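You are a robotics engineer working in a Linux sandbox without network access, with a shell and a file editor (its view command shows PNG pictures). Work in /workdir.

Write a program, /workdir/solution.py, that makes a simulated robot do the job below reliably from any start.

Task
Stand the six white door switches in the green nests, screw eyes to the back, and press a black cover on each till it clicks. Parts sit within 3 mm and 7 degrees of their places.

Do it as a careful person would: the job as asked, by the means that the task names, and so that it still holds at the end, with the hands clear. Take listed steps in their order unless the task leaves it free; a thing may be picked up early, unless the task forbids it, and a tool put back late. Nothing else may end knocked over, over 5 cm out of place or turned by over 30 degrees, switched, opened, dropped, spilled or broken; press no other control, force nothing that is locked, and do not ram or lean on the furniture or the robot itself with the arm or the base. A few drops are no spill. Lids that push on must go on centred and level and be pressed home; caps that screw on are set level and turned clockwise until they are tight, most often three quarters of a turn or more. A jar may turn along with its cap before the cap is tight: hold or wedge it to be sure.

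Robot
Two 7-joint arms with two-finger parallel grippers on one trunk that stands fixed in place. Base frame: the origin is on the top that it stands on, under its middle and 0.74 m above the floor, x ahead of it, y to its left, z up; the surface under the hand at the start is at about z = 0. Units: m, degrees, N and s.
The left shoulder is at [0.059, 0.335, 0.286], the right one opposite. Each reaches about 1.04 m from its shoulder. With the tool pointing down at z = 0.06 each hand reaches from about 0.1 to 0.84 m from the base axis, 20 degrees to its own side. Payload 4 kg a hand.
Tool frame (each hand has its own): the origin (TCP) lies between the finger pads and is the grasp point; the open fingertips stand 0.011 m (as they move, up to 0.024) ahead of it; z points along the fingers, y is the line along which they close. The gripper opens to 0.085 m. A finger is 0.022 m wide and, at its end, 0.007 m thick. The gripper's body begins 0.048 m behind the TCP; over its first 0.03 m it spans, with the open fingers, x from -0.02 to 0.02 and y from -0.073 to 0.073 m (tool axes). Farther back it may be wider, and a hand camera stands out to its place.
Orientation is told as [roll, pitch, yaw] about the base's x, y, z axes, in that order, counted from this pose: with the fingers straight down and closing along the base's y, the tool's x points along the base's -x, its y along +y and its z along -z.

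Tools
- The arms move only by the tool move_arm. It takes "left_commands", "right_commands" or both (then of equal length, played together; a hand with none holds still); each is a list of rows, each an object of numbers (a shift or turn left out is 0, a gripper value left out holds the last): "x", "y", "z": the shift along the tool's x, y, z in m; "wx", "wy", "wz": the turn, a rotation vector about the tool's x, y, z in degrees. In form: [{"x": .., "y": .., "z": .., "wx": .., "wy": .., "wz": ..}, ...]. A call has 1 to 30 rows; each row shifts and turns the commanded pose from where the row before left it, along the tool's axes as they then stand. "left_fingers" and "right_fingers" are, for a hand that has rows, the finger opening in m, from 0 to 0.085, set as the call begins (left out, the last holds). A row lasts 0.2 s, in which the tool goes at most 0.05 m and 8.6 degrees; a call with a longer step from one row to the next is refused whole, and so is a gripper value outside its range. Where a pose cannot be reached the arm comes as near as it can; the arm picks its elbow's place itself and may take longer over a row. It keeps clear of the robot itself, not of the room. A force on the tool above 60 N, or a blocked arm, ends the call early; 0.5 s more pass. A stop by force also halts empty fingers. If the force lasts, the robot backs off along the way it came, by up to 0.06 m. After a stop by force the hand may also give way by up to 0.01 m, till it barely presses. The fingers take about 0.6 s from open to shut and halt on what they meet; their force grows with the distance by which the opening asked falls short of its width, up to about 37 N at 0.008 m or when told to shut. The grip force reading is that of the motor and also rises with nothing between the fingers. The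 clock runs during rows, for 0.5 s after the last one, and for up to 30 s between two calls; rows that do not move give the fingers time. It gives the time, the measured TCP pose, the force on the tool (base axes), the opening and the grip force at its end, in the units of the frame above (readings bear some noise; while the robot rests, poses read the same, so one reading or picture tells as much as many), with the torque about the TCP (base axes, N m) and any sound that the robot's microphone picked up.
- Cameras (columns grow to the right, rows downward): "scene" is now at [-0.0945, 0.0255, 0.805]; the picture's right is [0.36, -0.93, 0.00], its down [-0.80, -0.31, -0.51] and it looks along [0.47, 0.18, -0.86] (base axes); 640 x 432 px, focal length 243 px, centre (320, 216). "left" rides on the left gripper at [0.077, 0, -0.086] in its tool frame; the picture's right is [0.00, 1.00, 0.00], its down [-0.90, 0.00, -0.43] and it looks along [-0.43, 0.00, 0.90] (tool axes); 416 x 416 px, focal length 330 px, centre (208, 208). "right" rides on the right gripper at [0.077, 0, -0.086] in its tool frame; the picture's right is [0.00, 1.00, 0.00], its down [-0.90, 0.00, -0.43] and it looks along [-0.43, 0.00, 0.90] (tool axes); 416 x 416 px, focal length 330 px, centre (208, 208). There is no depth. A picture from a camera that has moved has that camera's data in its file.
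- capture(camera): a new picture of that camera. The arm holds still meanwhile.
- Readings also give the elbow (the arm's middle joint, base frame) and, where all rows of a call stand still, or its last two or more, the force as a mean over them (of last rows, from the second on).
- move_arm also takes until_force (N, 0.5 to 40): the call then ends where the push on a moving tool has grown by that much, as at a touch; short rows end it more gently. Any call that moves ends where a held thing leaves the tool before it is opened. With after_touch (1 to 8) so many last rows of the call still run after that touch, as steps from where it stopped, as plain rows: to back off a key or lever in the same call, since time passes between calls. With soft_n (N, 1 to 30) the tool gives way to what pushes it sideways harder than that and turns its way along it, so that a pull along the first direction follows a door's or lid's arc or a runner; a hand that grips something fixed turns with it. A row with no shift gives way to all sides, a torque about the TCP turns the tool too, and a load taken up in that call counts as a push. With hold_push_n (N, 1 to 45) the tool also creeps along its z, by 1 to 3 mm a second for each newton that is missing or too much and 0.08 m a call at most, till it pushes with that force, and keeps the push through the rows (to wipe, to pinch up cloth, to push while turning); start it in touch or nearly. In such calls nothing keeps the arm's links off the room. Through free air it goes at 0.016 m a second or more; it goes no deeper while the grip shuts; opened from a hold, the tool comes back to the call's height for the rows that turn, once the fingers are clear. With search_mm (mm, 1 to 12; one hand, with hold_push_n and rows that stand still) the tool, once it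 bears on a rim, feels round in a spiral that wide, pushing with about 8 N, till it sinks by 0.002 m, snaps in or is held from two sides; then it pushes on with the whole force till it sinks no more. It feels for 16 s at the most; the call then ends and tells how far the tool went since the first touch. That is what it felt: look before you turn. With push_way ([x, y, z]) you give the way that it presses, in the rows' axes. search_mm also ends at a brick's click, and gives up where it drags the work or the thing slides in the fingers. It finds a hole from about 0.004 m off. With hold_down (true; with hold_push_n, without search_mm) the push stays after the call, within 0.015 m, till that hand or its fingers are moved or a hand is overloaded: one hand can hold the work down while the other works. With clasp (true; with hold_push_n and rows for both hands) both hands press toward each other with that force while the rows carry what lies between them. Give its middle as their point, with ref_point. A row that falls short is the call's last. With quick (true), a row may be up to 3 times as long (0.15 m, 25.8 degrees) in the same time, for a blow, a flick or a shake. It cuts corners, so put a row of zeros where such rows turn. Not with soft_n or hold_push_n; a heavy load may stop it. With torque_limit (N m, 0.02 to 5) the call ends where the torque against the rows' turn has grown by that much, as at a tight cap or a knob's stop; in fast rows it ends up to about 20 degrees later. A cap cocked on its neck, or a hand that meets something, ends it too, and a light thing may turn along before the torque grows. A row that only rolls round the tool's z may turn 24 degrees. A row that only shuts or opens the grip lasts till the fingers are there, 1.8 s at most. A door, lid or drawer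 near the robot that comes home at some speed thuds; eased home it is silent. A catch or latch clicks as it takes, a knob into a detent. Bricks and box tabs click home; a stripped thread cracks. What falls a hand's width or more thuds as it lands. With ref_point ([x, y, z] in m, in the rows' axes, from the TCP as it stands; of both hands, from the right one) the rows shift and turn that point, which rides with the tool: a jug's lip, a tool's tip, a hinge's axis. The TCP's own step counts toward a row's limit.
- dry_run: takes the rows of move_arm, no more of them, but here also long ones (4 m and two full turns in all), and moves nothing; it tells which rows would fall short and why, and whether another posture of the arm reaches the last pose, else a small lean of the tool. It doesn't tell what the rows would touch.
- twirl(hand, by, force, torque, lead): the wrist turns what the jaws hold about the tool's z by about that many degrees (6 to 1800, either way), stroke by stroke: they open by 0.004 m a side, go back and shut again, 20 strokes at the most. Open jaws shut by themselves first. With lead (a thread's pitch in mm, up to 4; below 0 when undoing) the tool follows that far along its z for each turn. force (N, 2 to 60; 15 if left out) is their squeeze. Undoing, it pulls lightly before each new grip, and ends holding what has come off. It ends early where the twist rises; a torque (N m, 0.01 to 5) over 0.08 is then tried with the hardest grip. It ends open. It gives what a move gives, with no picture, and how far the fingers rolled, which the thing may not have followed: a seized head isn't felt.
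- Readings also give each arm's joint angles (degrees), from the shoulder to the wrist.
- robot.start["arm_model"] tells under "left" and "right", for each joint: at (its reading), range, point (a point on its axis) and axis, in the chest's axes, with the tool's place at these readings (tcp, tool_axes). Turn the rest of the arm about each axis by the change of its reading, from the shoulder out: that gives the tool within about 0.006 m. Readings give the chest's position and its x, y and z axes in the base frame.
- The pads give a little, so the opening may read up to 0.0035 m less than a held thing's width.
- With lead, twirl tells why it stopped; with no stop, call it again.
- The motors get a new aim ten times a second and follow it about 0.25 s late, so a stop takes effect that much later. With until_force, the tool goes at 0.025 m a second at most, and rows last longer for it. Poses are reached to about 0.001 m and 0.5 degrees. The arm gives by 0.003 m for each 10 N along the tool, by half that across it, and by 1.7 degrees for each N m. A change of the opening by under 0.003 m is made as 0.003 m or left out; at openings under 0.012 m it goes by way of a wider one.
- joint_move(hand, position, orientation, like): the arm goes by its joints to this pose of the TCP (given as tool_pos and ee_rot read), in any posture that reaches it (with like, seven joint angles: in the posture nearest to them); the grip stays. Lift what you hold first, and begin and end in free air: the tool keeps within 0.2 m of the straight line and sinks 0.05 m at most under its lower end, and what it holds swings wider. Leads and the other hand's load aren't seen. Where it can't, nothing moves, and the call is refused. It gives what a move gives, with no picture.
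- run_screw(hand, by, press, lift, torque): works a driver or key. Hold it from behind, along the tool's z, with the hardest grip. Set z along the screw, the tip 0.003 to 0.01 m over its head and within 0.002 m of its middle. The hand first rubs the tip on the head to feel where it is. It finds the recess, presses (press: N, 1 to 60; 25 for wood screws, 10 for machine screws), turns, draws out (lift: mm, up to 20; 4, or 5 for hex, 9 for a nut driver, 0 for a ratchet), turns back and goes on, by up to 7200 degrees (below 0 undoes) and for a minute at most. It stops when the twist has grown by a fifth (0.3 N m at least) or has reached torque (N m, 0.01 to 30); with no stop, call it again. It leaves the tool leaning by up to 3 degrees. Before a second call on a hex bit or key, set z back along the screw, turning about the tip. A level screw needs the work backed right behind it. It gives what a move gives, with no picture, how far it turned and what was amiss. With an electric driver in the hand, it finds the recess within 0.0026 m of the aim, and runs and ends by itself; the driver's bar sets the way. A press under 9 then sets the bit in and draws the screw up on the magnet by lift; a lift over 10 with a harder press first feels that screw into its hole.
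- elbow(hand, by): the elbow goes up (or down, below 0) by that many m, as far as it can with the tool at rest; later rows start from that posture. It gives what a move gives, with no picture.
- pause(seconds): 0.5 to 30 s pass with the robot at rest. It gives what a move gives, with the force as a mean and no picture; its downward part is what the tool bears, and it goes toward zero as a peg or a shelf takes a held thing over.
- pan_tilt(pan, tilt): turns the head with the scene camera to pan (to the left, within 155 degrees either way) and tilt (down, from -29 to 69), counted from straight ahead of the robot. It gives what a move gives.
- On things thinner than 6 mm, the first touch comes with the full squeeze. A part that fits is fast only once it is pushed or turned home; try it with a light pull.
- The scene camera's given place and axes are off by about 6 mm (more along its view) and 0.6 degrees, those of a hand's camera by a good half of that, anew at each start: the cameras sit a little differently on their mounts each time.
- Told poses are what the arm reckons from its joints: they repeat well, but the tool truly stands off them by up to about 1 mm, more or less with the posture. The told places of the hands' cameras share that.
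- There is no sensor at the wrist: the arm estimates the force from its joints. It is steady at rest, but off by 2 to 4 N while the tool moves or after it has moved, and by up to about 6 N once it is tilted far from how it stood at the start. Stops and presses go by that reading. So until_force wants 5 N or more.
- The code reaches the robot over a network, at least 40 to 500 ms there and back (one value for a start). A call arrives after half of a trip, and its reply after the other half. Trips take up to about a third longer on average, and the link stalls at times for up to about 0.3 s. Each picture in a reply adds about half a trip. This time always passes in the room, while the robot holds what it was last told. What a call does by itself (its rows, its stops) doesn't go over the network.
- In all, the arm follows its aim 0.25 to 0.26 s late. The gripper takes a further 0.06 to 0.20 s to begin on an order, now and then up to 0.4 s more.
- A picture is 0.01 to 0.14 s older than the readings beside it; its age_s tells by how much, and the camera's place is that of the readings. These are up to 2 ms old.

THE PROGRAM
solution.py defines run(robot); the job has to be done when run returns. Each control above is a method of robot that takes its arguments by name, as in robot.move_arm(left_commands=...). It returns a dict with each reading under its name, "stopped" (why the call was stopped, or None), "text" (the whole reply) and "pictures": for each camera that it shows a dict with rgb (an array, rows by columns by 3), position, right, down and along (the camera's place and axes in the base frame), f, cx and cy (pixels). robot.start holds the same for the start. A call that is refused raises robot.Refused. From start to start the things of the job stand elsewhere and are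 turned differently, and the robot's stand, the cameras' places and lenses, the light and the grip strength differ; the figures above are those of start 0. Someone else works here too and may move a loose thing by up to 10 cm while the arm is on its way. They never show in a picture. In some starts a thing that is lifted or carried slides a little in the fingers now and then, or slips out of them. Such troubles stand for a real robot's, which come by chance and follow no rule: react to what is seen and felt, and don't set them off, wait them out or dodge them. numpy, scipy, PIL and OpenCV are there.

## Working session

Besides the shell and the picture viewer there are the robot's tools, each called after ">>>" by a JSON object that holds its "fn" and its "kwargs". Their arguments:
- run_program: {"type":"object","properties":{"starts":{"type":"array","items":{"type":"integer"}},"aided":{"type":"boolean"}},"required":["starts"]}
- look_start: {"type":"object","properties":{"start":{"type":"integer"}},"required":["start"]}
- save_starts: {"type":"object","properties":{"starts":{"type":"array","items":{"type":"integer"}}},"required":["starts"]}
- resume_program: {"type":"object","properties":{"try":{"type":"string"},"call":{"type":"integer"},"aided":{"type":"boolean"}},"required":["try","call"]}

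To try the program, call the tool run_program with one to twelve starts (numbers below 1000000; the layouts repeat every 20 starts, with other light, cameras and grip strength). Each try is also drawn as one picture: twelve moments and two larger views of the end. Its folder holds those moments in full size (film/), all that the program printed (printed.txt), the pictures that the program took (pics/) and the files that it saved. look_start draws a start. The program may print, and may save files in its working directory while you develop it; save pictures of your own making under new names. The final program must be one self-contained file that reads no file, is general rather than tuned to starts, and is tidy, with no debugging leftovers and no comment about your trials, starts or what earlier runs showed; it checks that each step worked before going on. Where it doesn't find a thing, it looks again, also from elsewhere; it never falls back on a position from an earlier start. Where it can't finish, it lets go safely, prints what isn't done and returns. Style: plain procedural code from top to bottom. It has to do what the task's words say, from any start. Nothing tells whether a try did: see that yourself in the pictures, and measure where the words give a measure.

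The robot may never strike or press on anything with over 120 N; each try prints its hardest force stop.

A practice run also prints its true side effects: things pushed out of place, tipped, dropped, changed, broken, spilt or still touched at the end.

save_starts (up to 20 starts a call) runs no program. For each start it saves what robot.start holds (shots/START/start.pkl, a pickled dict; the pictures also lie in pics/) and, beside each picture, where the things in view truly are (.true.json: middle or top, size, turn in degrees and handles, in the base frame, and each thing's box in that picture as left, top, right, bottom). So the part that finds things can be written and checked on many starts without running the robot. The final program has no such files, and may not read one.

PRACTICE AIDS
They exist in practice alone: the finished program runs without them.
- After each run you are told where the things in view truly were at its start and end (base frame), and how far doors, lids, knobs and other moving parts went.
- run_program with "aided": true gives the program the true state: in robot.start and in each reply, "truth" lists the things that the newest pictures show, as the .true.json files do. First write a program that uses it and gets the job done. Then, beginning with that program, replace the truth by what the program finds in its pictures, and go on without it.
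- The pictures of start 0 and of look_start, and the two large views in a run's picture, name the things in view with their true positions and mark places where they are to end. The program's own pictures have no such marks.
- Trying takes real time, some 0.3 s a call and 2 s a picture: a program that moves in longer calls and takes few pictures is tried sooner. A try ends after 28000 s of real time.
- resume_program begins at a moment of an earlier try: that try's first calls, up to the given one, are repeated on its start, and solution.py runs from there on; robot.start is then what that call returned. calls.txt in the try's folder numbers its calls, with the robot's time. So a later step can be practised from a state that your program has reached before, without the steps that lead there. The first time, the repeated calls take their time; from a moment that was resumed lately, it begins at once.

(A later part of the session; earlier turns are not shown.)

>>> {"fn": "run_program", "kwargs": {"starts": [40,41,42,43,44,45,46,47,48,49,50,51]}}

```text
start 40: the program crashed; ended at 243 s after 158 calls; force stops 0; side effects: none; picture: runs/014_start40/film.png
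truly, at the start (base frame, m): white door switch middle [0.242, -0.011, 0.008], turned 13.0 degrees; white door switch middle [0.242, -0.076, 0.008], turned 1.0 degrees; white door switch middle [0.322, -0.013, 0.008], turned -20.0 degrees; white door switch middle [0.322, -0.076, 0.008], turned -4.0 degrees; white door switch middle [0.402, -0.013, 0.008], turned -20.0 degrees; white door switch middle [0.402, -0.076, 0.008], turned 7.0 degrees; black switch cover middle [0.402, 0.386, 0.008], turned -137.0 degrees; black switch cover middle [0.221, 0.388, 0.008], turned 145.0 degrees; black switch cover middle [0.321, 0.422, 0.008], turned 117.0 degrees; black switch cover middle [0.381, 0.287, 0.008], turned 33.0 degrees; black switch cover middle [0.211, 0.242, 0.008], turned -86.0 degrees; black switch cover middle [0.149, 0.305, 0.008], turned 71.0 degrees; fifth switch plunger middle [0.405, -0.014, 0.031], slid to 0.0 (shut 0.0, open 0.008); third switch plunger middle [0.325, -0.014, 0.031], slid to 0.0 (shut 0.0, open 0.008); sixth switch plunger middle [0.406, -0.075, 0.031], slid to 0.0 (shut 0.0, open 0.008); fourth switch plunger middle [0.326, -0.076, 0.031], slid to 0.0 (shut 0.0, open 0.008)
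truly, at the end (base frame, m): white door switch middle [0.288, 0.076, 0.024], turned 0.0 degrees; white door switch middle [0.288, 0.13, 0.024], turned 0.0 degrees; white door switch middle [0.363, 0.076, 0.024], turned 0.0 degrees; white door switch middle [0.288, 0.184, 0.024], turned 0.0 degrees; white door switch middle [0.363, 0.184, 0.024], turned 0.0 degrees; white door switch middle [0.363, 0.13, 0.024], turned 0.0 degrees; black switch cover middle [0.402, 0.386, 0.008], turned -137.0 degrees; black switch cover middle [0.221, 0.388, 0.008], turned 145.0 degrees; black switch cover middle [0.321, 0.422, 0.008], turned 117.0 degrees; black switch cover middle [0.381, 0.287, 0.008], turned 33.0 degrees; black switch cover middle [0.211, 0.242, 0.008], turned -86.0 degrees; black switch cover middle [0.149, 0.305, 0.008], turned 71.0 degrees; leaflet middle [0.537, -0.38, 0.133], turned -90.0 degrees; leaflet middle [0.467, 0.76, 0.133], turned -90.0 degrees; yellow slider middle [0.388, -0.24, 0.008], turned -100.0 degrees; white terminal base middle [0.333, -0.265, 0.014], turned -82.0 degrees
truly, parts that move: fifth switch plunger slides from 0 (shut) to 8 (open) mm: 0 at the start, 0 to 0 on the way, 0 at the end; third switch plunger slides from 0 (shut) to 8 (open) mm: 0 at the start, 0 to 0 on the way, 0 at the end; sixth switch plunger slides from 0 (shut) to 8 (open) mm: 0 at the start, 0 to 0 on the way, 0 at the end; fourth switch plunger slides from 0 (shut) to 8 (open) mm: 0 at the start, 0 to 0 on the way, 0 at the end; first cover tip slides from 0 (shut) to 4 (open) mm: 0 at the start, 0 to 0 on the way, 0 at the end; third cover tip slides from 0 (shut) to 4 (open) mm: 0 at the start, 0 to 0 on the way, 0 at the end; fourth cover tip slides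 from 0 (shut) to 4 (open) mm: 0 at the start, 0 to 0 on the way, 0 at the end; second cover tip slides from 0 (shut) to 4 (open) mm: 0 at the start, 0 to 0 on the way, 0 at the end
Traceback (most recent call last):
  File "solution.py", line 1494, in run
    try: _run(robot)
         ~~~~^^^^^^^
  File "solution.py", line 1413, in run
    assemble()
    ~~~~~~~~^^
  File "solution.py", line 1400, in assemble
    fit_all(COVER)
    ~~~~~~~^^^^^^^
  File "solution.py", line 1375, in fit_all
    plan = choose_plan(kind, tries)
  File "solution.py", line 1204, in choose_plan
    note("PLAN", kind.name, plan.hand, "nest", plan.nest, "part", part.pose, "tool", part.pose @ plan.grasp.pose, "to", plan.target, plan.grasp.width, plan.grasp.opening, "lean", round(math.degrees(math.acos(-(part.pose @ plan.grasp.pose)[2, 2]))), round(math.degrees(math.acos(-(plan.target @ plan.grasp.pose)[2, 2]))))  #D
                                                                                                                                                                                                      ~~~~~~~~~^^^^^^^^^^^^^^^^^^^^^^^^^^^^^^^^^^^^^^
ValueError: math domain error

start 41: the program crashed; ended at 204 s after 150 calls; force stops 0; side effects: none; picture: runs/014_start41/film.png
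truly, at the start (base frame, m): white door switch middle [0.242, -0.011, 0.008], turned 13.0 degrees; white door switch middle [0.242, -0.076, 0.008], turned 1.0 degrees; white door switch middle [0.322, -0.013, 0.008], turned -20.0 degrees; white door switch middle [0.322, -0.076, 0.008], turned -4.0 degrees; white door switch middle [0.402, -0.013, 0.008], turned -20.0 degrees; white door switch middle [0.402, -0.076, 0.008], turned 7.0 degrees; black switch cover middle [0.275, 0.261, 0.008], turned -97.0 degrees; black switch cover middle [0.32, 0.405, 0.008], turned 114.0 degrees; black switch cover middle [0.206, 0.056, 0.008], turned 179.0 degrees; black switch cover middle [0.347, 0.25, 0.008], turned 107.0 degrees; black switch cover middle [0.459, 0.373, 0.008], turned -164.0 degrees; black switch cover middle [0.177, 0.183, 0.008], turned -77.0 degrees; fifth switch plunger middle [0.405, -0.014, 0.031], slid to 0.0 (shut 0.0, open 0.008); third switch plunger middle [0.325, -0.014, 0.031], slid to 0.0 (shut 0.0, open 0.008); sixth switch plunger middle [0.406, -0.075, 0.031], slid to 0.0 (shut 0.0, open 0.008); fourth switch plunger middle [0.326, -0.076, 0.031], slid to 0.0 (shut 0.0, open 0.008)
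truly, at the end (base frame, m): white door switch middle [0.289, 0.076, 0.024], turned 0.0 degrees; white door switch middle [0.288, 0.13, 0.024], turned 0.0 degrees; white door switch middle [0.363, 0.184, 0.024], turned 0.0 degrees; white door switch middle [0.289, 0.185, 0.024], turned 0.0 degrees; white door switch middle [0.363, 0.13, 0.024], turned 0.0 degrees; white door switch middle [0.363, 0.076, 0.024], turned 0.0 degrees; black switch cover middle [0.275, 0.261, 0.008], turned -97.0 degrees; black switch cover middle [0.32, 0.405, 0.008], turned 114.0 degrees; black switch cover middle [0.206, 0.056, 0.008], turned 179.0 degrees; black switch cover middle [0.347, 0.25, 0.008], turned 107.0 degrees; black switch cover middle [0.459, 0.373, 0.008], turned -164.0 degrees; black switch cover middle [0.177, 0.183, 0.008], turned -77.0 degrees; leaflet middle [0.537, -0.38, 0.133], turned -90.0 degrees; leaflet middle [0.467, 0.76, 0.133], turned -90.0 degrees; red push seal middle [0.234, 0.592, 0.018], turned -90.0 degrees; yellow slider middle [0.388, -0.24, 0.008], turned -100.0 degrees
truly, parts that move: fifth switch plunger slides from 0 (shut) to 8 (open) mm: 0 at the start, 0 to 0 on the way, 0 at the end; third switch plunger slides from 0 (shut) to 8 (open) mm: 0 at the start, 0 to 0 on the way, 0 at the end; sixth switch plunger slides from 0 (shut) to 8 (open) mm: 0 at the start, 0 to 0 on the way, 0 at the end; fourth switch plunger slides from 0 (shut) to 8 (open) mm: 0 at the start, 0 to 0 on the way, 0 at the end; fifth cover tip slides from 0 (shut) to 4 (open) mm: 0 at the start, 0 to 0 on the way, 0 at the end; second cover tip slides from 0 (shut) to 4 (open) mm: 0 at the start, 0 to 0 on the way, 0 at the end; fourth cover tip slides from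 0 (shut) to 4 (open) mm: 0 at the start, 0 to 0 on the way, 0 at the end; sixth cover tip slides from 0 (shut) to 4 (open) mm: 0 at the start, 0 to 0 on the way, 0 at the end
Traceback (most recent call last):
  File "solution.py", line 1494, in run
    try: _run(robot)
         ~~~~^^^^^^^
  File "solution.py", line 1413, in run
    assemble()
    ~~~~~~~~^^
  File "solution.py", line 1400, in assemble
    fit_all(COVER)
    ~~~~~~~^^^^^^^
  File "solution.py", line 1375, in fit_all
    plan = choose_plan(kind, tries)
  File "solution.py", line 1204, in choose_plan
    note("PLAN", kind.name, plan.hand, "nest", plan.nest, "part", part.pose, "tool", part.pose @ plan.grasp.pose, "to", plan.target, plan.grasp.width, plan.grasp.opening, "lean", round(math.degrees(math.acos(-(part.pose @ plan.grasp.pose)[2, 2]))), round(math.degrees(math.acos(-(plan.target @ plan.grasp.pose)[2, 2]))))  #D
                                                                                                                                                                                                      ~~~~~~~~~^^^^^^^^^^^^^^^^^^^^^^^^^^^^^^^^^^^^^^
ValueError: math domain error

start 42: the program crashed; ended at 849 s after 548 calls; force stops 0; side effects: none; picture: runs/014_start42/film.png
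truly, at the start (base frame, m): white door switch middle [0.242, 0.089, 0.008], turned 13.0 degrees; white door switch middle [0.242, 0.024, 0.008], turned 1.0 degrees; white door switch middle [0.322, 0.087, 0.008], turned -20.0 degrees; white door switch middle [0.322, 0.024, 0.008], turned -4.0 degrees; white door switch middle [0.402, 0.087, 0.008], turned -20.0 degrees; white door switch middle [0.402, 0.024, 0.008], turned 7.0 degrees; black switch cover middle [0.169, 0.223, 0.008], turned 145.0 degrees; black switch cover middle [0.378, 0.465, 0.008], turned -55.0 degrees; black switch cover middle [0.198, 0.346, 0.008], turned 37.0 degrees; black switch cover middle [0.329, 0.401, 0.008], turned 167.0 degrees; black switch cover middle [0.28, 0.483, 0.008], turned 29.0 degrees; fifth switch plunger middle [0.405, 0.086, 0.031], slid to 0.0 (shut 0.0, open 0.008); sixth switch plunger middle [0.406, 0.025, 0.031], slid to 0.0 (shut 0.0, open 0.008); second cover tip middle [0.37, 0.477, 0.018], slid to 0.0 (shut 0.0, open 0.004); leaflet middle [0.599, 0.256, 0.133], turned -91.0 degrees; fifth cover tip middle [0.343, 0.398, 0.018], slid to 0.0 (shut 0.0, open 0.004)
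truly, at the end (base frame, m): white door switch middle [0.288, 0.176, 0.024], turned 0.0 degrees; white door switch middle [0.362, 0.176, 0.024], turned 0.0 degrees; white door switch middle [0.288, 0.231, 0.024], turned 1.0 degrees; black switch cover middle [0.288, 0.283, 0.041], turned 0.0 degrees; black switch cover middle [0.363, 0.23, 0.041], turned 0.0 degrees; black switch cover middle [0.288, 0.231, 0.041], turned 0.0 degrees; black switch cover middle [0.363, 0.285, 0.041], turned 0.0 degrees; black switch cover middle [0.362, 0.176, 0.041], turned 0.0 degrees; black switch cover middle [0.17, 0.242, 0.008], turned 146.0 degrees; sixth cover tip middle [0.183, 0.232, 0.003], slid to 0.0001 (shut 0.0, open 0.004); third cover tip middle [0.275, 0.23, 0.051], slid to 0.0 (shut 0.0, open 0.004); second switch plunger middle [0.274, 0.176, 0.044], slid to 0.0 (shut 0.0, open 0.008); first cover tip middle [0.275, 0.283, 0.051], slid to 0.0 (shut 0.0, open 0.004); fifth cover tip middle [0.349, 0.176, 0.051], slid to 0.0 (shut 0.0, open 0.004); second cover tip middle [0.349, 0.23, 0.051], slid to 0.0 (shut 0.0, open 0.004); fourth cover tip middle [0.349, 0.285, 0.051], slid to 0.0 (shut 0.0, open 0.004)
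truly, parts that move: fifth switch plunger slides from 0 (shut) to 8 (open) mm: 0 at the start, 0 to 8 on the way, 0.1 at the end; sixth switch plunger slides from 0 (shut) to 8 (open) mm: 0 at the start, 0 to 0 on the way, 0 at the end; second cover tip slides from 0 (shut) to 4 (open) mm: 0 at the start, 0 to 0 on the way, 0 at the end; fifth cover tip slides from 0 (shut) to 4 (open) mm: 0 at the start, 0 to 0 on the way, 0 at the end; third cover tip slides from 0 (shut) to 4 (open) mm: 0 at the start, 0 to 0 on the way, 0 at the end; fourth cover tip slides from 0 (shut) to 4 (open) mm: 0 at the start, 0 to 0 on the way, 0 at the end; sixth cover tip slides from 0 (shut) to 4 (open) mm: 0 at the start, 0 to 0.2 on the way, 0.1 at the end; third switch plunger slides from 0 (shut) to 8 (open) mm: 0 at the start, 0 to 7.5 on the way, 0 at the end
Traceback (most recent call last):
  File "solution.py", line 1494, in run
    try: _run(robot)
         ~~~~^^^^^^^
  File "solution.py", line 1413, in run
    assemble()
    ~~~~~~~~^^
  File "solution.py", line 1400, in assemble
    fit_all(COVER)
    ~~~~~~~^^^^^^^
  File "solution.py", line 1375, in fit_all
    plan = choose_plan(kind, tries)
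  File "solution.py", line 1204, in choose_plan
    note("PLAN", kind.name, plan.hand, "nest", plan.nest, "part", part.pose, "tool", part.pose @ plan.grasp.pose, "to", plan.target, plan.grasp.width, plan.grasp.opening, "lean", round(math.degrees(math.acos(-(part.pose @ plan.grasp.pose)[2, 2]))), round(math.degrees(math.acos(-(plan.target @ plan.grasp.pose)[2, 2]))))  #D
                                                                                                                                                                                                      ~~~~~~~~~^^^^^^^^^^^^^^^^^^^^^^^^^^^^^^^^^^^^^^
ValueError: math domain error

start 43: the program ran to its end; ended at 399 s after 291 calls; force stops 0; side effects: none; picture: runs/014_start43/film.png
truly, at the start (base frame, m): white door switch middle [0.192, -0.061, 0.008], turned 13.0 degrees; white door switch middle [0.192, -0.126, 0.008], turned 1.0 degrees; white door switch middle [0.272, -0.063, 0.008], turned -20.0 degrees; white door switch middle [0.272, -0.126, 0.008], turned -4.0 degrees; white door switch middle [0.352, -0.063, 0.008], turned -20.0 degrees; white door switch middle [0.352, -0.126, 0.008], turned 7.0 degrees; black switch cover middle [0.223, 0.21, 0.008], turned -23.0 degrees; black switch cover middle [0.237, 0.304, 0.008], turned 2.0 degrees; black switch cover middle [0.331, 0.258, 0.008], turned -168.0 degrees; black switch cover middle [0.055, 0.196, 0.008], turned -137.0 degrees; black switch cover middle [0.327, 0.318, 0.008], turned -94.0 degrees; black switch cover middle [0.172, 0.294, 0.008], turned 90.0 degrees; leaflet middle [0.532, 0.145, 0.133], turned -86.0 degrees; fifth switch plunger middle [0.355, -0.064, 0.031], slid to 0.0 (shut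 0.0, open 0.008); third cover tip middle [0.345, 0.261, 0.018], slid to 0.0 (shut 0.0, open 0.004); fifth cover tip middle [0.327, 0.331, 0.018], slid to 0.0 (shut 0.0, open 0.004)
truly, at the end (base frame, m): white door switch middle [0.239, 0.08, 0.024], turned 0.0 degrees; white door switch middle [0.313, 0.026, 0.024], turned 1.0 degrees; white door switch middle [0.239, 0.025, 0.024], turned 0.0 degrees; white door switch middle [0.313, 0.134, 0.024], turned 0.0 degrees; white door switch middle [0.312, 0.08, 0.024], turned 0.0 degrees; black switch cover middle [0.239, 0.08, 0.041], turned 0.0 degrees; black switch cover middle [0.312, 0.08, 0.041], turned 0.0 degrees; black switch cover middle [0.313, 0.026, 0.041], turned 0.0 degrees; black switch cover middle [0.239, 0.025, 0.041], turned 0.0 degrees; black switch cover middle [0.313, 0.134, 0.041], turned 0.0 degrees; black switch cover middle [0.239, 0.134, 0.041], turned 0.0 degrees; leaflet middle [0.487, -0.43, 0.133], turned -90.0 degrees; leaflet middle [0.417, 0.71, 0.133], turned -90.0 degrees; yellow slider middle [0.338, -0.29, 0.008], turned -100.0 degrees; white terminal base middle [0.283, -0.315, 0.014], turned -82.0 degrees; steel spring middle [0.283, -0.255, 0.007], turned -90.0 degrees
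truly, parts that move: fifth switch plunger slides from 0 (shut) to 8 (open) mm: 0 at the start, 0 to 7.5 on the way, 0 at the end; third cover tip slides from 0 (shut) to 4 (open) mm: 0 at the start, 0 to 0 on the way, 0 at the end; fifth cover tip slides from 0 (shut) to 4 (open) mm: 0 at the start, 0 to 0 on the way, 0 at the end; first cover tip slides from 0 (shut) to 4 (open) mm: 0 at the start, 0 to 0 on the way, 0 at the end; sixth cover tip slides from 0 (shut) to 4 (open) mm: 0 at the start, 0 to 0 on the way, 0 at the end; fourth cover tip slides from 0 (shut) to 4 (open) mm: 0 at the start, 0 to 0 on the way, 0 at the end; fourth switch plunger slides from 0 (shut) to 8 (open) mm: 0 at the start, 0 to 0 on the way, 0 at the end; third switch plunger slides from 0 (shut) to 8 (open) mm: 0 at the start, 0 to 0 on the way, 0 at the end
Every nest has its switch.
Every nest has its cover.

start 44: the program ran to its end; ended at 469 s after 357 calls; force stops 0; side effects: none; picture: runs/014_start44/film.png
truly, at the start (base frame, m): white door switch middle [0.242, 0.089, 0.008], turned 13.0 degrees; white door switch middle [0.242, 0.024, 0.008], turned 1.0 degrees; white door switch middle [0.322, 0.087, 0.008], turned -20.0 degrees; white door switch middle [0.322, 0.024, 0.008], turned -4.0 degrees; white door switch middle [0.402, 0.087, 0.008], turned -20.0 degrees; white door switch middle [0.402, 0.024, 0.008], turned 7.0 degrees; black switch cover middle [0.191, 0.154, 0.008], turned 144.0 degrees; black switch cover middle [0.214, 0.238, 0.008], turned -45.0 degrees; black switch cover middle [0.266, 0.458, 0.008], turned 35.0 degrees; black switch cover middle [0.336, 0.354, 0.008], turned -23.0 degrees; black switch cover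 middle [0.141, 0.221, 0.008], turned -118.0 degrees; sixth switch plunger middle [0.406, 0.025, 0.031], slid to 0.0 (shut 0.0, open 0.008); fourth switch plunger middle [0.326, 0.024, 0.031], slid to 0.0 (shut 0.0, open 0.008); fifth switch plunger middle [0.405, 0.086, 0.031], slid to 0.0 (shut 0.0, open 0.008); third switch plunger middle [0.325, 0.086, 0.031], slid to 0.0 (shut 0.0, open 0.008); steel spring middle [0.333, -0.105, 0.007], turned -90.0 degrees
truly, at the end (base frame, m): white door switch middle [0.289, 0.177, 0.024], turned 0.0 degrees; white door switch middle [0.362, 0.23, 0.024], turned 0.0 degrees; white door switch middle [0.363, 0.285, 0.024], turned 0.0 degrees; white door switch middle [0.362, 0.176, 0.024], turned 0.0 degrees; black switch cover middle [0.289, 0.23, 0.041], turned 0.0 degrees; black switch cover middle [0.362, 0.176, 0.041], turned 0.0 degrees; black switch cover middle [0.363, 0.285, 0.041], turned 0.0 degrees; black switch cover middle [0.362, 0.23, 0.041], turned 0.0 degrees; black switch cover middle [0.289, 0.284, 0.041], turned 0.0 degrees; black switch cover middle [0.289, 0.177, 0.041], turned 0.0 degrees; leaflet middle [0.537, -0.28, 0.133], turned -90.0 degrees; white terminal base middle [0.333, -0.165, 0.014], turned -82.0 degrees; black plunger middle [0.263, -0.183, 0.035], turned -90.0 degrees; yellow slider middle [0.388, -0.14, 0.008], turned -100.0 degrees; leaflet middle [0.466, 0.86, 0.133], turned -90.0 degrees; third cover tip middle [0.35, 0.285, 0.051], slid to 0.0 (shut 0.0, open 0.004)
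truly, parts that move: sixth switch plunger slides from 0 (shut) to 8 (open) mm: 0 at the start, 0 to 0 on the way, 0 at the end; fourth switch plunger slides from 0 (shut) to 8 (open) mm: 0 at the start, 0 to 0 on the way, 0 at the end; fifth switch plunger slides from 0 (shut) to 8 (open) mm: 0 at the start, 0 to 7.4 on the way, 0 at the end; third switch plunger slides from 0 (shut) to 8 (open) mm: 0 at the start, 0 to 0 on the way, 0 at the end; sixth cover tip slides from 0 (shut) to 4 (open) mm: 0 at the start, 0 to 0 on the way, 0 at the end; third cover tip slides from 0 (shut) to 4 (open) mm: 0 at the start, 0 to 0 on the way, 0 at the end; fourth cover tip slides from 0 (shut) to 4 (open) mm: 0 at the start, 0 to 0 on the way, 0 at the end; first cover tip slides from 0 (shut) to 4 (open) mm: 0 at the start, 0 to 0 on the way, 0 at the end
Every nest has its switch.
Every nest has its cover.

start 45: the program crashed; ended at 294 s after 177 calls; force stops 0; side effects: none; picture: runs/014_start45/film.png
truly, at the start (base frame, m): white door switch middle [0.242, -0.011, 0.008], turned 13.0 degrees; white door switch middle [0.242, -0.076, 0.008], turned 1.0 degrees; white door switch middle [0.322, -0.013, 0.008], turned -20.0 degrees; white door switch middle [0.322, -0.076, 0.008], turned -4.0 degrees; white door switch middle [0.402, -0.013, 0.008], turned -20.0 degrees; white door switch middle [0.402, -0.076, 0.008], turned 7.0 degrees; black switch cover middle [0.286, 0.334, 0.008], turned 71.0 degrees; black switch cover middle [0.163, 0.014, 0.008], turned 44.0 degrees; black switch cover middle [0.203, 0.424, 0.008], turned 133.0 degrees; black switch cover middle [0.152, 0.34, 0.008], turned -144.0 degrees; black switch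 cover middle [0.15, 0.09, 0.008], turned -92.0 degrees; black switch cover middle [0.393, 0.336, 0.008], turned 123.0 degrees; leaflet middle [0.466, 0.76, 0.133], turned -90.0 degrees; fifth switch plunger middle [0.405, -0.014, 0.031], slid to 0.0 (shut 0.0, open 0.008); third switch plunger middle [0.325, -0.014, 0.031], slid to 0.0 (shut 0.0, open 0.008); leaflet middle [0.571, 0.16, 0.133], turned -88.0 degrees
truly, at the end (base frame, m): white door switch middle [0.288, 0.076, 0.024], turned 0.0 degrees; white door switch middle [0.289, 0.13, 0.024], turned -1.0 degrees; white door switch middle [0.363, 0.185, 0.024], turned 0.0 degrees; white door switch middle [0.288, 0.184, 0.024], turned 0.0 degrees; white door switch middle [0.363, 0.13, 0.024], turned 0.0 degrees; white door switch middle [0.362, 0.077, 0.024], turned -1.0 degrees; black switch cover middle [0.286, 0.334, 0.008], turned 71.0 degrees; black switch cover middle [0.163, 0.014, 0.008], turned 44.0 degrees; black switch cover middle [0.203, 0.424, 0.008], turned 133.0 degrees; black switch cover middle [0.152, 0.34, 0.008], turned -144.0 degrees; black switch cover middle [0.15, 0.09, 0.008], turned -92.0 degrees; black switch cover middle [0.363, 0.185, 0.041], turned 0.0 degrees; leaflet middle [0.537, -0.38, 0.133], turned -90.0 degrees; leaflet middle [0.466, 0.76, 0.133], turned -90.0 degrees; yellow slider middle [0.388, -0.24, 0.008], turned -100.0 degrees; white terminal base middle [0.333, -0.265, 0.014], turned -82.0 degrees
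truly, parts that move: fifth switch plunger slides from 0 (shut) to 8 (open) mm: 0 at the start, 0 to 0 on the way, 0 at the end; third switch plunger slides from 0 (shut) to 8 (open) mm: 0 at the start, 0 to 0 on the way, 0 at the end; first cover tip slides from 0 (shut) to 4 (open) mm: 0 at the start, 0 to 0 on the way, 0 at the end; sixth cover tip slides from 0 (shut) to 4 (open) mm: 0 at the start, 0 to 0 on the way, 0 at the end; fifth cover tip slides from 0 (shut) to 4 (open) mm: 0 at the start, 0 to 0 on the way, 0 at the end; second cover tip slides from 0 (shut) to 4 (open) mm: 0 at the start, 0 to 0 on the way, 0 at the end; second switch plunger slides from 0 (shut) to 8 (open) mm: 0 at the start, 0 to 0 on the way, 0 at the end; first switch plunger slides from 0 (shut) to 8 (open) mm: 0 at the start, 0 to 0 on the way, 0 at the end
Traceback (most recent call last):
  File "solution.py", line 1494, in run
    try: _run(robot)
         ~~~~^^^^^^^
  File "solution.py", line 1413, in run
    assemble()
    ~~~~~~~~^^
  File "solution.py", line 1400, in assemble
    fit_all(COVER)
    ~~~~~~~^^^^^^^
  File "solution.py", line 1375, in fit_all
    plan = choose_plan(kind, tries)
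  File "solution.py", line 1204, in choose_plan
    note("PLAN", kind.name, plan.hand, "nest", plan.nest, "part", part.pose, "tool", part.pose @ plan.grasp.pose, "to", plan.target, plan.grasp.width, plan.grasp.opening, "lean", round(math.degrees(math.acos(-(part.pose @ plan.grasp.pose)[2, 2]))), round(math.degrees(math.acos(-(plan.target @ plan.grasp.pose)[2, 2]))))  #D
                                                                                                                                                                                                      ~~~~~~~~~^^^^^^^^^^^^^^^^^^^^^^^^^^^^^^^^^^^^^^
ValueError: math domain error

start 46: the program ran to its end; ended at 450 s after 331 calls; force stops 0; side effects: none; picture: runs/014_start46/film.png
truly, at the start (base frame, m): white door switch middle [0.242, 0.039, 0.008], turned 13.0 degrees; white door switch middle [0.242, -0.026, 0.008], turned 1.0 degrees; white door switch middle [0.322, 0.037, 0.008], turned -20.0 degrees; white door switch middle [0.322, -0.026, 0.008], turned -4.0 degrees; white door switch middle [0.402, 0.037, 0.008], turned -20.0 degrees; white door switch middle [0.402, -0.026, 0.008], turned 7.0 degrees; black switch cover middle [0.146, 0.114, 0.008], turned -179.0 degrees; black switch cover middle [0.226, 0.304, 0.008], turned -145.0 degrees; black switch cover middle [0.144, 0.242, 0.008], turned 156.0 degrees; black switch cover middle [0.462, 0.435, 0.008], turned -33.0 degrees; black switch cover middle [0.39, 0.421, 0.008], turned -39.0 degrees; black switch cover middle [0.155, 0.355, 0.008], turned 57.0 degrees; fifth switch plunger middle [0.405, 0.036, 0.031], slid to 0.0 (shut 0.0, open 0.008); third switch plunger middle [0.325, 0.036, 0.031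], slid to 0.0 (shut 0.0, open 0.008); sixth switch plunger middle [0.406, -0.025, 0.031], slid to 0.0 (shut 0.0, open 0.008); leaflet middle [0.466, 0.81, 0.133], turned -90.0 degrees
truly, at the end (base frame, m): white door switch middle [0.289, 0.235, 0.024], turned 0.0 degrees; white door switch middle [0.288, 0.127, 0.024], turned 0.0 degrees; white door switch middle [0.362, 0.234, 0.024], turned 0.0 degrees; white door switch middle [0.288, 0.181, 0.024], turned 0.0 degrees; white door switch middle [0.363, 0.179, 0.024], turned -3.0 degrees; white door switch middle [0.363, 0.127, 0.024], turned 0.0 degrees; black switch cover middle [0.288, 0.181, 0.041], turned 0.0 degrees; black switch cover middle [0.363, 0.127, 0.041], turned 0.0 degrees; black switch cover middle [0.289, 0.234, 0.041], turned -1.0 degrees; black switch cover middle [0.362, 0.234, 0.041], turned 0.0 degrees; black switch cover middle [0.363, 0.179, 0.041], turned -4.0 degrees; black switch cover middle [0.288, 0.127, 0.041], turned 0.0 degrees; leaflet middle [0.537, -0.33, 0.133], turned -90.0 degrees; white terminal base middle [0.333, -0.215, 0.014], turned -82.0 degrees; yellow slider middle [0.388, -0.19, 0.008], turned -100.0 degrees; leaflet middle [0.466, 0.81, 0.133], turned -90.0 degrees
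truly, parts that move: fifth switch plunger slides from 0 (shut) to 8 (open) mm: 0 at the start, 0 to 0 on the way, 0 at the end; third switch plunger slides from 0 (shut) to 8 (open) mm: 0 at the start, 0 to 0 on the way, 0 at the end; sixth switch plunger slides from 0 (shut) to 8 (open) mm: 0 at the start, 0 to 7.7 on the way, 0 at the end; fourth cover tip slides from 0 (shut) to 4 (open) mm: 0 at the start, 0 to 0 on the way, 0 at the end; fifth cover tip slides from 0 (shut) to 4 (open) mm: 0 at the start, 0 to 0 on the way, 0 at the end; second cover tip slides from 0 (shut) to 4 (open) mm: 0 at the start, 0 to 0 on the way, 0 at the end; first cover tip slides from 0 (shut) to 4 (open) mm: 0 at the start, 0 to 0 on the way, 0 at the end; third cover tip slides from 0 (shut) to 4 (open) mm: 0 at the start, 0 to 0 on the way, 0 at the end
Every nest has its switch.
Every nest has its cover.

start 47: the program ran to its end; ended at 596 s after 331 calls; force stops 0; side effects: none; picture: runs/014_start47/film.png
truly, at the start (base frame, m): white door switch middle [0.192, -0.061, 0.008], turned 13.0 degrees; white door switch middle [0.192, -0.126, 0.008], turned 1.0 degrees; white door switch middle [0.272, -0.063, 0.008], turned -20.0 degrees; white door switch middle [0.272, -0.126, 0.008], turned -4.0 degrees; white door switch middle [0.352, -0.063, 0.008], turned -20.0 degrees; white door switch middle [0.352, -0.126, 0.008], turned 7.0 degrees; black switch cover middle [0.28, 0.205, 0.008], turned 105.0 degrees; black switch cover middle [0.173, 0.174, 0.008], turned -109.0 degrees; black switch cover middle [-0.001, 0.218, 0.008], turned 144.0 degrees; black switch cover middle [0.13, 0.091, 0.008], turned -106.0 degrees; black switch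 cover middle [0.293, 0.326, 0.008], turned 122.0 degrees; black switch cover middle [0.109, 0.188, 0.008], turned 177.0 degrees; fifth switch plunger middle [0.355, -0.064, 0.031], slid to 0.0 (shut 0.0, open 0.008); sixth switch plunger middle [0.356, -0.125, 0.031], slid to 0.0 (shut 0.0, open 0.008); leaflet middle [0.541, 0.142, 0.133], turned -78.0 degrees; yellow slider middle [0.338, -0.29, 0.008], turned -100.0 degrees
truly, at the end (base frame, m): white door switch middle [0.238, 0.08, 0.024], turned 0.0 degrees; white door switch middle [0.312, 0.026, 0.024], turned 0.0 degrees; white door switch middle [0.239, 0.026, 0.024], turned 0.0 degrees; white door switch middle [0.313, 0.134, 0.024], turned 0.0 degrees; white door switch middle [0.313, 0.08, 0.024], turned 0.0 degrees; black switch cover middle [0.313, 0.08, 0.041], turned 0.0 degrees; black switch cover middle [0.239, 0.026, 0.041], turned 0.0 degrees; black switch cover middle [0.312, 0.026, 0.041], turned 0.0 degrees; black switch cover middle [0.238, 0.08, 0.041], turned 0.0 degrees; black switch cover middle [0.313, 0.134, 0.041], turned 0.0 degrees; black switch cover middle [0.239, 0.133, 0.041], turned -2.0 degrees; leaflet middle [0.487, -0.43, 0.133], turned -90.0 degrees; leaflet middle [0.417, 0.71, 0.133], turned -90.0 degrees; yellow slider middle [0.338, -0.29, 0.008], turned -100.0 degrees; white terminal base middle [0.283, -0.315, 0.014], turned -82.0 degrees; steel spring middle [0.283, -0.255, 0.007], turned -90.0 degrees
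truly, parts that move: fifth switch plunger slides from 0 (shut) to 8 (open) mm: 0 at the start, 0 to 0 on the way, 0 at the end; sixth switch plunger slides from 0 (shut) to 8 (open) mm: 0 at the start, 0 to 0 on the way, 0 at the end; fifth cover tip slides from 0 (shut) to 4 (open) mm: 0 at the start, 0 to 0 on the way, 0 at the end; first cover tip slides from 0 (shut) to 4 (open) mm: 0 at the start, 0 to 0 on the way, 0 at the end; second cover tip slides from 0 (shut) to 4 (open) mm: 0 at the start, 0 to 0 on the way, 0 at the end; fourth cover tip slides from 0 (shut) to 4 (open) mm: 0 at the start, 0 to 0 on the way, 0 at the end; sixth cover tip slides from 0 (shut) to 4 (open) mm: 0 at the start, 0 to 0 on the way, 0 at the end; third switch plunger slides from 0 (shut) to 8 (open) mm: 0 at the start, 0 to 0 on the way, 0 at the end
Every nest has its switch.
Every nest has its cover.

start 48: the program ran to its end; ended at 626 s after 345 calls; force stops 0; side effects: none; picture: runs/014_start48/film.png
truly, at the start (base frame, m): white door switch middle [0.242, 0.089, 0.008], turned 13.0 degrees; white door switch middle [0.242, 0.024, 0.008], turned 1.0 degrees; white door switch middle [0.322, 0.087, 0.008], turned -20.0 degrees; white door switch middle [0.322, 0.024, 0.008], turned -4.0 degrees; white door switch middle [0.402, 0.087, 0.008], turned -20.0 degrees; white door switch middle [0.402, 0.024, 0.008], turned 7.0 degrees; black switch cover middle [0.163, 0.272, 0.008], turned -24.0 degrees; black switch cover middle [0.484, 0.474, 0.008], turned -146.0 degrees; black switch cover middle [0.207, 0.216, 0.008], turned 9.0 degrees; black switch cover middle [0.378, 0.388, 0.008], turned -88.0 degrees; leaflet middle [0.467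, 0.86, 0.133], turned -90.0 degrees; second cover tip middle [0.496, 0.482, 0.018], slid to 0.0 (shut 0.0, open 0.004); sixth switch plunger middle [0.406, 0.025, 0.031], slid to 0.0 (shut 0.0, open 0.008); fourth switch plunger middle [0.326, 0.024, 0.031], slid to 0.0 (shut 0.0, open 0.008); fifth switch plunger middle [0.405, 0.086, 0.031], slid to 0.0 (shut 0.0, open 0.008); third switch plunger middle [0.325, 0.086, 0.031], slid to 0.0 (shut 0.0, open 0.008)
truly, at the end (base frame, m): white door switch middle [0.289, 0.177, 0.024], turned 0.0 degrees; white door switch middle [0.363, 0.229, 0.024], turned 0.0 degrees; white door switch middle [0.363, 0.284, 0.024], turned 0.0 degrees; white door switch middle [0.363, 0.176, 0.024], turned 0.0 degrees; black switch cover middle [0.363, 0.284, 0.041], turned 0.0 degrees; black switch cover middle [0.363, 0.229, 0.041], turned 0.0 degrees; black switch cover middle [0.289, 0.177, 0.041], turned 0.0 degrees; black switch cover middle [0.289, 0.285, 0.041], turned 2.0 degrees; black switch cover middle [0.289, 0.231, 0.041], turned 0.0 degrees; black switch cover middle [0.363, 0.176, 0.041], turned 0.0 degrees; leaflet middle [0.537, -0.28, 0.133], turned -90.0 degrees; white terminal base middle [0.333, -0.165, 0.014], turned -82.0 degrees; black plunger middle [0.263, -0.183, 0.035], turned -90.0 degrees; yellow slider middle [0.388, -0.14, 0.008], turned -100.0 degrees; leaflet middle [0.467, 0.86, 0.133], turned -90.0 degrees; first cover tip middle [0.35, 0.284, 0.051], slid to 0.0 (shut 0.0, open 0.004)
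truly, parts that move: second cover tip slides from 0 (shut) to 4 (open) mm: 0 at the start, 0 to 0 on the way, 0 at the end; sixth switch plunger slides from 0 (shut) to 8 (open) mm: 0 at the start, 0 to 0 on the way, 0 at the end; fourth switch plunger slides from 0 (shut) to 8 (open) mm: 0 at the start, 0 to 6.9 on the way, 0 at the end; fifth switch plunger slides from 0 (shut) to 8 (open) mm: 0 at the start, 0 to 0 on the way, 0 at the end; third switch plunger slides from 0 (shut) to 8 (open) mm: 0 at the start, 0 to 0 on the way, 0 at the end; fifth cover tip slides from 0 (shut) to 4 (open) mm: 0 at the start, 0 to 0 on the way, 0 at the end; third cover tip slides from 0 (shut) to 4 (open) mm: 0 at the start, 0 to 0 on the way, 0 at the end; sixth cover tip slides from 0 (shut) to 4 (open) mm: 0 at the start, 0 to 0 on the way, 0 at the end
Every nest has its switch.
Every nest has its cover.

start 49: the program crashed; ended at 265 s after 151 calls; force stops 0; side effects: none; picture: runs/014_start49/film.png
truly, at the start (base frame, m): white door switch middle [0.242, -0.061, 0.008], turned 13.0 degrees; white door switch middle [0.242, -0.126, 0.008], turned 1.0 degrees; white door switch middle [0.322, -0.063, 0.008], turned -20.0 degrees; white door switch middle [0.322, -0.126, 0.008], turned -4.0 degrees; white door switch middle [0.402, -0.063, 0.008], turned -20.0 degrees; white door switch middle [0.402, -0.126, 0.008], turned 7.0 degrees; black switch cover middle [0.217, 0.011, 0.008], turned 68.0 degrees; black switch cover middle [0.297, 0.261, 0.008], turned 0.0 degrees; black switch cover middle [0.137, 0.029, 0.008], turned 120.0 degrees; black switch cover middle [0.166, 0.158, 0.008], turned -64.0 degrees; black switch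 cover middle [0.126, 0.253, 0.008], turned -43.0 degrees; black switch cover middle [0.212, 0.09, 0.008], turned 175.0 degrees; leaflet middle [0.565, 0.036, 0.133], turned -86.0 degrees; sixth switch plunger middle [0.406, -0.125, 0.031], slid to 0.0 (shut 0.0, open 0.008); fifth switch plunger middle [0.405, -0.064, 0.031], slid to 0.0 (shut 0.0, open 0.008); fourth switch plunger middle [0.326, -0.126, 0.031], slid to 0.0 (shut 0.0, open 0.008)
truly, at the end (base frame, m): white door switch middle [0.288, 0.027, 0.024], turned 0.0 degrees; white door switch middle [0.289, 0.134, 0.024], turned 0.0 degrees; white door switch middle [0.363, 0.026, 0.024], turned 0.0 degrees; white door switch middle [0.289, 0.08, 0.024], turned 0.0 degrees; white door switch middle [0.362, 0.134, 0.024], turned 0.0 degrees; white door switch middle [0.362, 0.08, 0.024], turned 0.0 degrees; black switch cover middle [0.217, 0.011, 0.008], turned 68.0 degrees; black switch cover middle [0.297, 0.261, 0.008], turned 0.0 degrees; black switch cover middle [0.137, 0.029, 0.008], turned 120.0 degrees; black switch cover middle [0.166, 0.158, 0.008], turned -64.0 degrees; black switch cover middle [0.126, 0.253, 0.008], turned -43.0 degrees; black switch cover middle [0.212, 0.09, 0.008], turned 175.0 degrees; second switch plunger middle [0.275, 0.134, 0.044], slid to 0.0 (shut 0.0, open 0.008); fourth switch plunger middle [0.275, 0.08, 0.044], slid to 0.0 (shut 0.0, open 0.008); fifth switch plunger middle [0.348, 0.134, 0.044], slid to 0.0 (shut 0.0, open 0.008); sixth cover tip middle [0.225, 0.089, 0.018], slid to 0.0 (shut 0.0, open 0.004)
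truly, parts that move: sixth switch plunger slides from 0 (shut) to 8 (open) mm: 0 at the start, 0 to 0 on the way, 0 at the end; fifth switch plunger slides from 0 (shut) to 8 (open) mm: 0 at the start, 0 to 0 on the way, 0 at the end; fourth switch plunger slides from 0 (shut) to 8 (open) mm: 0 at the start, 0 to 0 on the way, 0 at the end; fourth cover tip slides from 0 (shut) to 4 (open) mm: 0 at the start, 0 to 0 on the way, 0 at the end; sixth cover tip slides from 0 (shut) to 4 (open) mm: 0 at the start, 0 to 0 on the way, 0 at the end; fifth cover tip slides from 0 (shut) to 4 (open) mm: 0 at the start, 0 to 0 on the way, 0 at the end; second switch plunger slides from 0 (shut) to 8 (open) mm: 0 at the start, 0 to 0 on the way, 0 at the end; first switch plunger slides from 0 (shut) to 8 (open) mm: 0 at the start, 0 to 0 on the way, 0 at the end
Traceback (most recent call last):
  File "solution.py", line 1494, in run
    try: _run(robot)
         ~~~~^^^^^^^
  File "solution.py", line 1413, in run
    assemble()
    ~~~~~~~~^^
  File "solution.py", line 1400, in assemble
    fit_all(COVER)
    ~~~~~~~^^^^^^^
  File "solution.py", line 1375, in fit_all
    plan = choose_plan(kind, tries)
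  File "solution.py", line 1204, in choose_plan
    note("PLAN", kind.name, plan.hand, "nest", plan.nest, "part", part.pose, "tool", part.pose @ plan.grasp.pose, "to", plan.target, plan.grasp.width, plan.grasp.opening, "lean", round(math.degrees(math.acos(-(part.pose @ plan.grasp.pose)[2, 2]))), round(math.degrees(math.acos(-(plan.target @ plan.grasp.pose)[2, 2]))))  #D
                                                                                                                                                                                                      ~~~~~~~~~^^^^^^^^^^^^^^^^^^^^^^^^^^^^^^^^^^^^^^
ValueError: math domain error

start 50: the program crashed; ended at 264 s after 181 calls; force stops 0; side effects: none; picture: runs/014_start50/film.png
truly, at the start (base frame, m): white door switch middle [0.192, -0.061, 0.008], turned 13.0 degrees; white door switch middle [0.192, -0.126, 0.008], turned 1.0 degrees; white door switch middle [0.272, -0.063, 0.008], turned -20.0 degrees; white door switch middle [0.272, -0.126, 0.008], turned -4.0 degrees; white door switch middle [0.352, -0.063, 0.008], turned -20.0 degrees; white door switch middle [0.352, -0.126, 0.008], turned 7.0 degrees; black switch cover middle [0.014, 0.16, 0.008], turned -26.0 degrees; black switch cover middle [0.152, 0.179, 0.008], turned -99.0 degrees; black switch cover middle [0.273, 0.303, 0.008], turned 5.0 degrees; black switch cover middle [0.422, 0.336, 0.008], turned -94.0 degrees; black switch cover middle [0.238, 0.225, 0.008], turned 115.0 degrees; black switch cover middle [0.105, 0.08, 0.008], turned -55.0 degrees; fifth switch plunger middle [0.355, -0.064, 0.031], slid to 0.0 (shut 0.0, open 0.008); sixth switch plunger middle [0.356, -0.125, 0.031],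 slid to 0.0 (shut 0.0, open 0.008); leaflet middle [0.539, 0.068, 0.133], turned -100.0 degrees; third switch plunger middle [0.275, -0.064, 0.031], slid to 0.0 (shut 0.0, open 0.008)
truly, at the end (base frame, m): white door switch middle [0.239, 0.134, 0.024], turned 0.0 degrees; white door switch middle [0.238, 0.026, 0.024], turned 0.0 degrees; white door switch middle [0.312, 0.026, 0.024], turned 0.0 degrees; white door switch middle [0.238, 0.081, 0.024], turned 0.0 degrees; white door switch middle [0.313, 0.134, 0.024], turned -1.0 degrees; white door switch middle [0.313, 0.08, 0.024], turned 0.0 degrees; black switch cover middle [0.014, 0.16, 0.008], turned -26.0 degrees; black switch cover middle [0.152, 0.179, 0.008], turned -99.0 degrees; black switch cover middle [0.273, 0.303, 0.008], turned 5.0 degrees; black switch cover middle [0.422, 0.336, 0.008], turned -94.0 degrees; black switch cover middle [0.238, 0.225, 0.008], turned 115.0 degrees; black switch cover middle [0.105, 0.08, 0.008], turned -55.0 degrees; leaflet middle [0.487, -0.43, 0.133], turned -90.0 degrees; leaflet middle [0.416, 0.71, 0.133], turned -90.0 degrees; yellow slider middle [0.338, -0.29, 0.008], turned -100.0 degrees; white terminal base middle [0.283, -0.315, 0.014], turned -82.0 degrees
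truly, parts that move: fifth switch plunger slides from 0 (shut) to 8 (open) mm: 0 at the start, 0 to 0 on the way, 0 at the end; sixth switch plunger slides from 0 (shut) to 8 (open) mm: 0 at the start, 0 to 0 on the way, 0 at the end; third switch plunger slides from 0 (shut) to 8 (open) mm: 0 at the start, 0 to 0 on the way, 0 at the end; fourth cover tip slides from 0 (shut) to 4 (open) mm: 0 at the start, 0 to 0 on the way, 0 at the end; third cover tip slides from 0 (shut) to 4 (open) mm: 0 at the start, 0 to 0 on the way, 0 at the end; second cover tip slides from 0 (shut) to 4 (open) mm: 0 at the start, 0 to 0 on the way, 0 at the end; sixth cover tip slides from 0 (shut) to 4 (open) mm: 0 at the start, 0 to 0 on the way, 0 at the end; fifth cover tip slides from 0 (shut) to 4 (open) mm: 0 at the start, 0 to 0 on the way, 0 at the end
Traceback (most recent call last):
  File "solution.py", line 1494, in run
    try: _run(robot)
         ~~~~^^^^^^^
  File "solution.py", line 1413, in run
    assemble()
    ~~~~~~~~^^
  File "solution.py", line 1400, in assemble
    fit_all(COVER)
    ~~~~~~~^^^^^^^
  File "solution.py", line 1375, in fit_all
    plan = choose_plan(kind, tries)
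  File "solution.py", line 1204, in choose_plan
    note("PLAN", kind.name, plan.hand, "nest", plan.nest, "part", part.pose, "tool", part.pose @ plan.grasp.pose, "to", plan.target, plan.grasp.width, plan.grasp.opening, "lean", round(math.degrees(math.acos(-(part.pose @ plan.grasp.pose)[2, 2]))), round(math.degrees(math.acos(-(plan.target @ plan.grasp.pose)[2, 2]))))  #D
                                                                                                                                                                                                      ~~~~~~~~~^^^^^^^^^^^^^^^^^^^^^^^^^^^^^^^^^^^^^^
ValueError: math domain error

start 51: the program crashed; ended at 262 s after 177 calls; force stops 0; side effects: none; picture: runs/014_start51/film.png
truly, at the start (base frame, m): white door switch middle [0.242, -0.011, 0.008], turned 13.0 degrees; white door switch middle [0.242, -0.076, 0.008], turned 1.0 degrees; white door switch middle [0.322, -0.013, 0.008], turned -20.0 degrees; white door switch middle [0.322, -0.076, 0.008], turned -4.0 degrees; white door switch middle [0.402, -0.013, 0.008], turned -20.0 degrees; white door switch middle [0.402, -0.076, 0.008], turned 7.0 degrees; black switch cover middle [0.38, 0.391, 0.008], turned -171.0 degrees; black switch cover middle [0.366, 0.278, 0.008], turned -1.0 degrees; black switch cover middle [0.536, 0.383, 0.008], turned -130.0 degrees; black switch cover middle [0.276, 0.283, 0.008], turned 171.0 degrees; black switch cover middle [0.288, 0.396, 0.008], turned 157.0 degrees; black switch cover middle [0.215, 0.106, 0.008], turned 111.0 degrees; first cover tip middle [0.394, 0.393, 0.018], slid to 0.0 (shut 0.0, open 0.004); third cover tip middle [0.545, 0.394, 0.018], slid to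 0.0 (shut 0.0, open 0.004); fifth switch plunger middle [0.405, -0.014, 0.031], slid to 0.0 (shut 0.0, open 0.008); third switch plunger middle [0.325, -0.014, 0.031], slid to 0.0 (shut 0.0, open 0.008)
truly, at the end (base frame, m): white door switch middle [0.288, 0.076, 0.024], turned 0.0 degrees; white door switch middle [0.288, 0.13, 0.024], turned 0.0 degrees; white door switch middle [0.362, 0.185, 0.024], turned 0.0 degrees; white door switch middle [0.289, 0.185, 0.024], turned 0.0 degrees; white door switch middle [0.363, 0.13, 0.024], turned 0.0 degrees; white door switch middle [0.363, 0.076, 0.024], turned 0.0 degrees; black switch cover middle [0.38, 0.391, 0.008], turned -171.0 degrees; black switch cover middle [0.366, 0.278, 0.008], turned -1.0 degrees; black switch cover middle [0.362, 0.185, 0.041], turned 0.0 degrees; black switch cover middle [0.276, 0.283, 0.008], turned 171.0 degrees; black switch cover middle [0.288, 0.396, 0.008], turned 157.0 degrees; black switch cover middle [0.215, 0.106, 0.008], turned 111.0 degrees; third cover tip middle [0.349, 0.185, 0.051], slid to 0.0 (shut 0.0, open 0.004); fifth switch plunger middle [0.349, 0.13, 0.044], slid to 0.0 (shut 0.0, open 0.008); fourth switch plunger middle [0.275, 0.185, 0.044], slid to 0.0 (shut 0.0, open 0.008); second switch plunger middle [0.274, 0.13, 0.044], slid to 0.0 (shut 0.0, open 0.008)
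truly, parts that move: first cover tip slides from 0 (shut) to 4 (open) mm: 0 at the start, 0 to 0 on the way, 0 at the end; third cover tip slides from 0 (shut) to 4 (open) mm: 0 at the start, 0 to 0 on the way, 0 at the end; fifth switch plunger slides from 0 (shut) to 8 (open) mm: 0 at the start, 0 to 0 on the way, 0 at the end; third switch plunger slides from 0 (shut) to 8 (open) mm: 0 at the start, 0 to 0 on the way, 0 at the end; fifth cover tip slides from 0 (shut) to 4 (open) mm: 0 at the start, 0 to 0 on the way, 0 at the end; sixth cover tip slides from 0 (shut) to 4 (open) mm: 0 at the start, 0 to 0 on the way, 0 at the end; second switch plunger slides from 0 (shut) to 8 (open) mm: 0 at the start, 0 to 0 on the way, 0 at the end; first switch plunger slides from 0 (shut) to 8 (open) mm: 0 at the start, 0 to 0 on the way, 0 at the end
Traceback (most recent call last):
  File "solution.py", line 1494, in run
    try: _run(robot)
         ~~~~^^^^^^^
  File "solution.py", line 1413, in run
    assemble()
    ~~~~~~~~^^
  File "solution.py", line 1400, in assemble
    fit_all(COVER)
    ~~~~~~~^^^^^^^
  File "solution.py", line 1375, in fit_all
    plan = choose_plan(kind, tries)
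  File "solution.py", line 1204, in choose_plan
    note("PLAN", kind.name, plan.hand, "nest", plan.nest, "part", part.pose, "tool", part.pose @ plan.grasp.pose, "to", plan.target, plan.grasp.width, plan.grasp.opening, "lean", round(math.degrees(math.acos(-(part.pose @ plan.grasp.pose)[2, 2]))), round(math.degrees(math.acos(-(plan.target @ plan.grasp.pose)[2, 2]))))  #D
                                                                                                                                                                                                      ~~~~~~~~~^^^^^^^^^^^^^^^^^^^^^^^^^^^^^^^^^^^^^^
ValueError: math domain error
```

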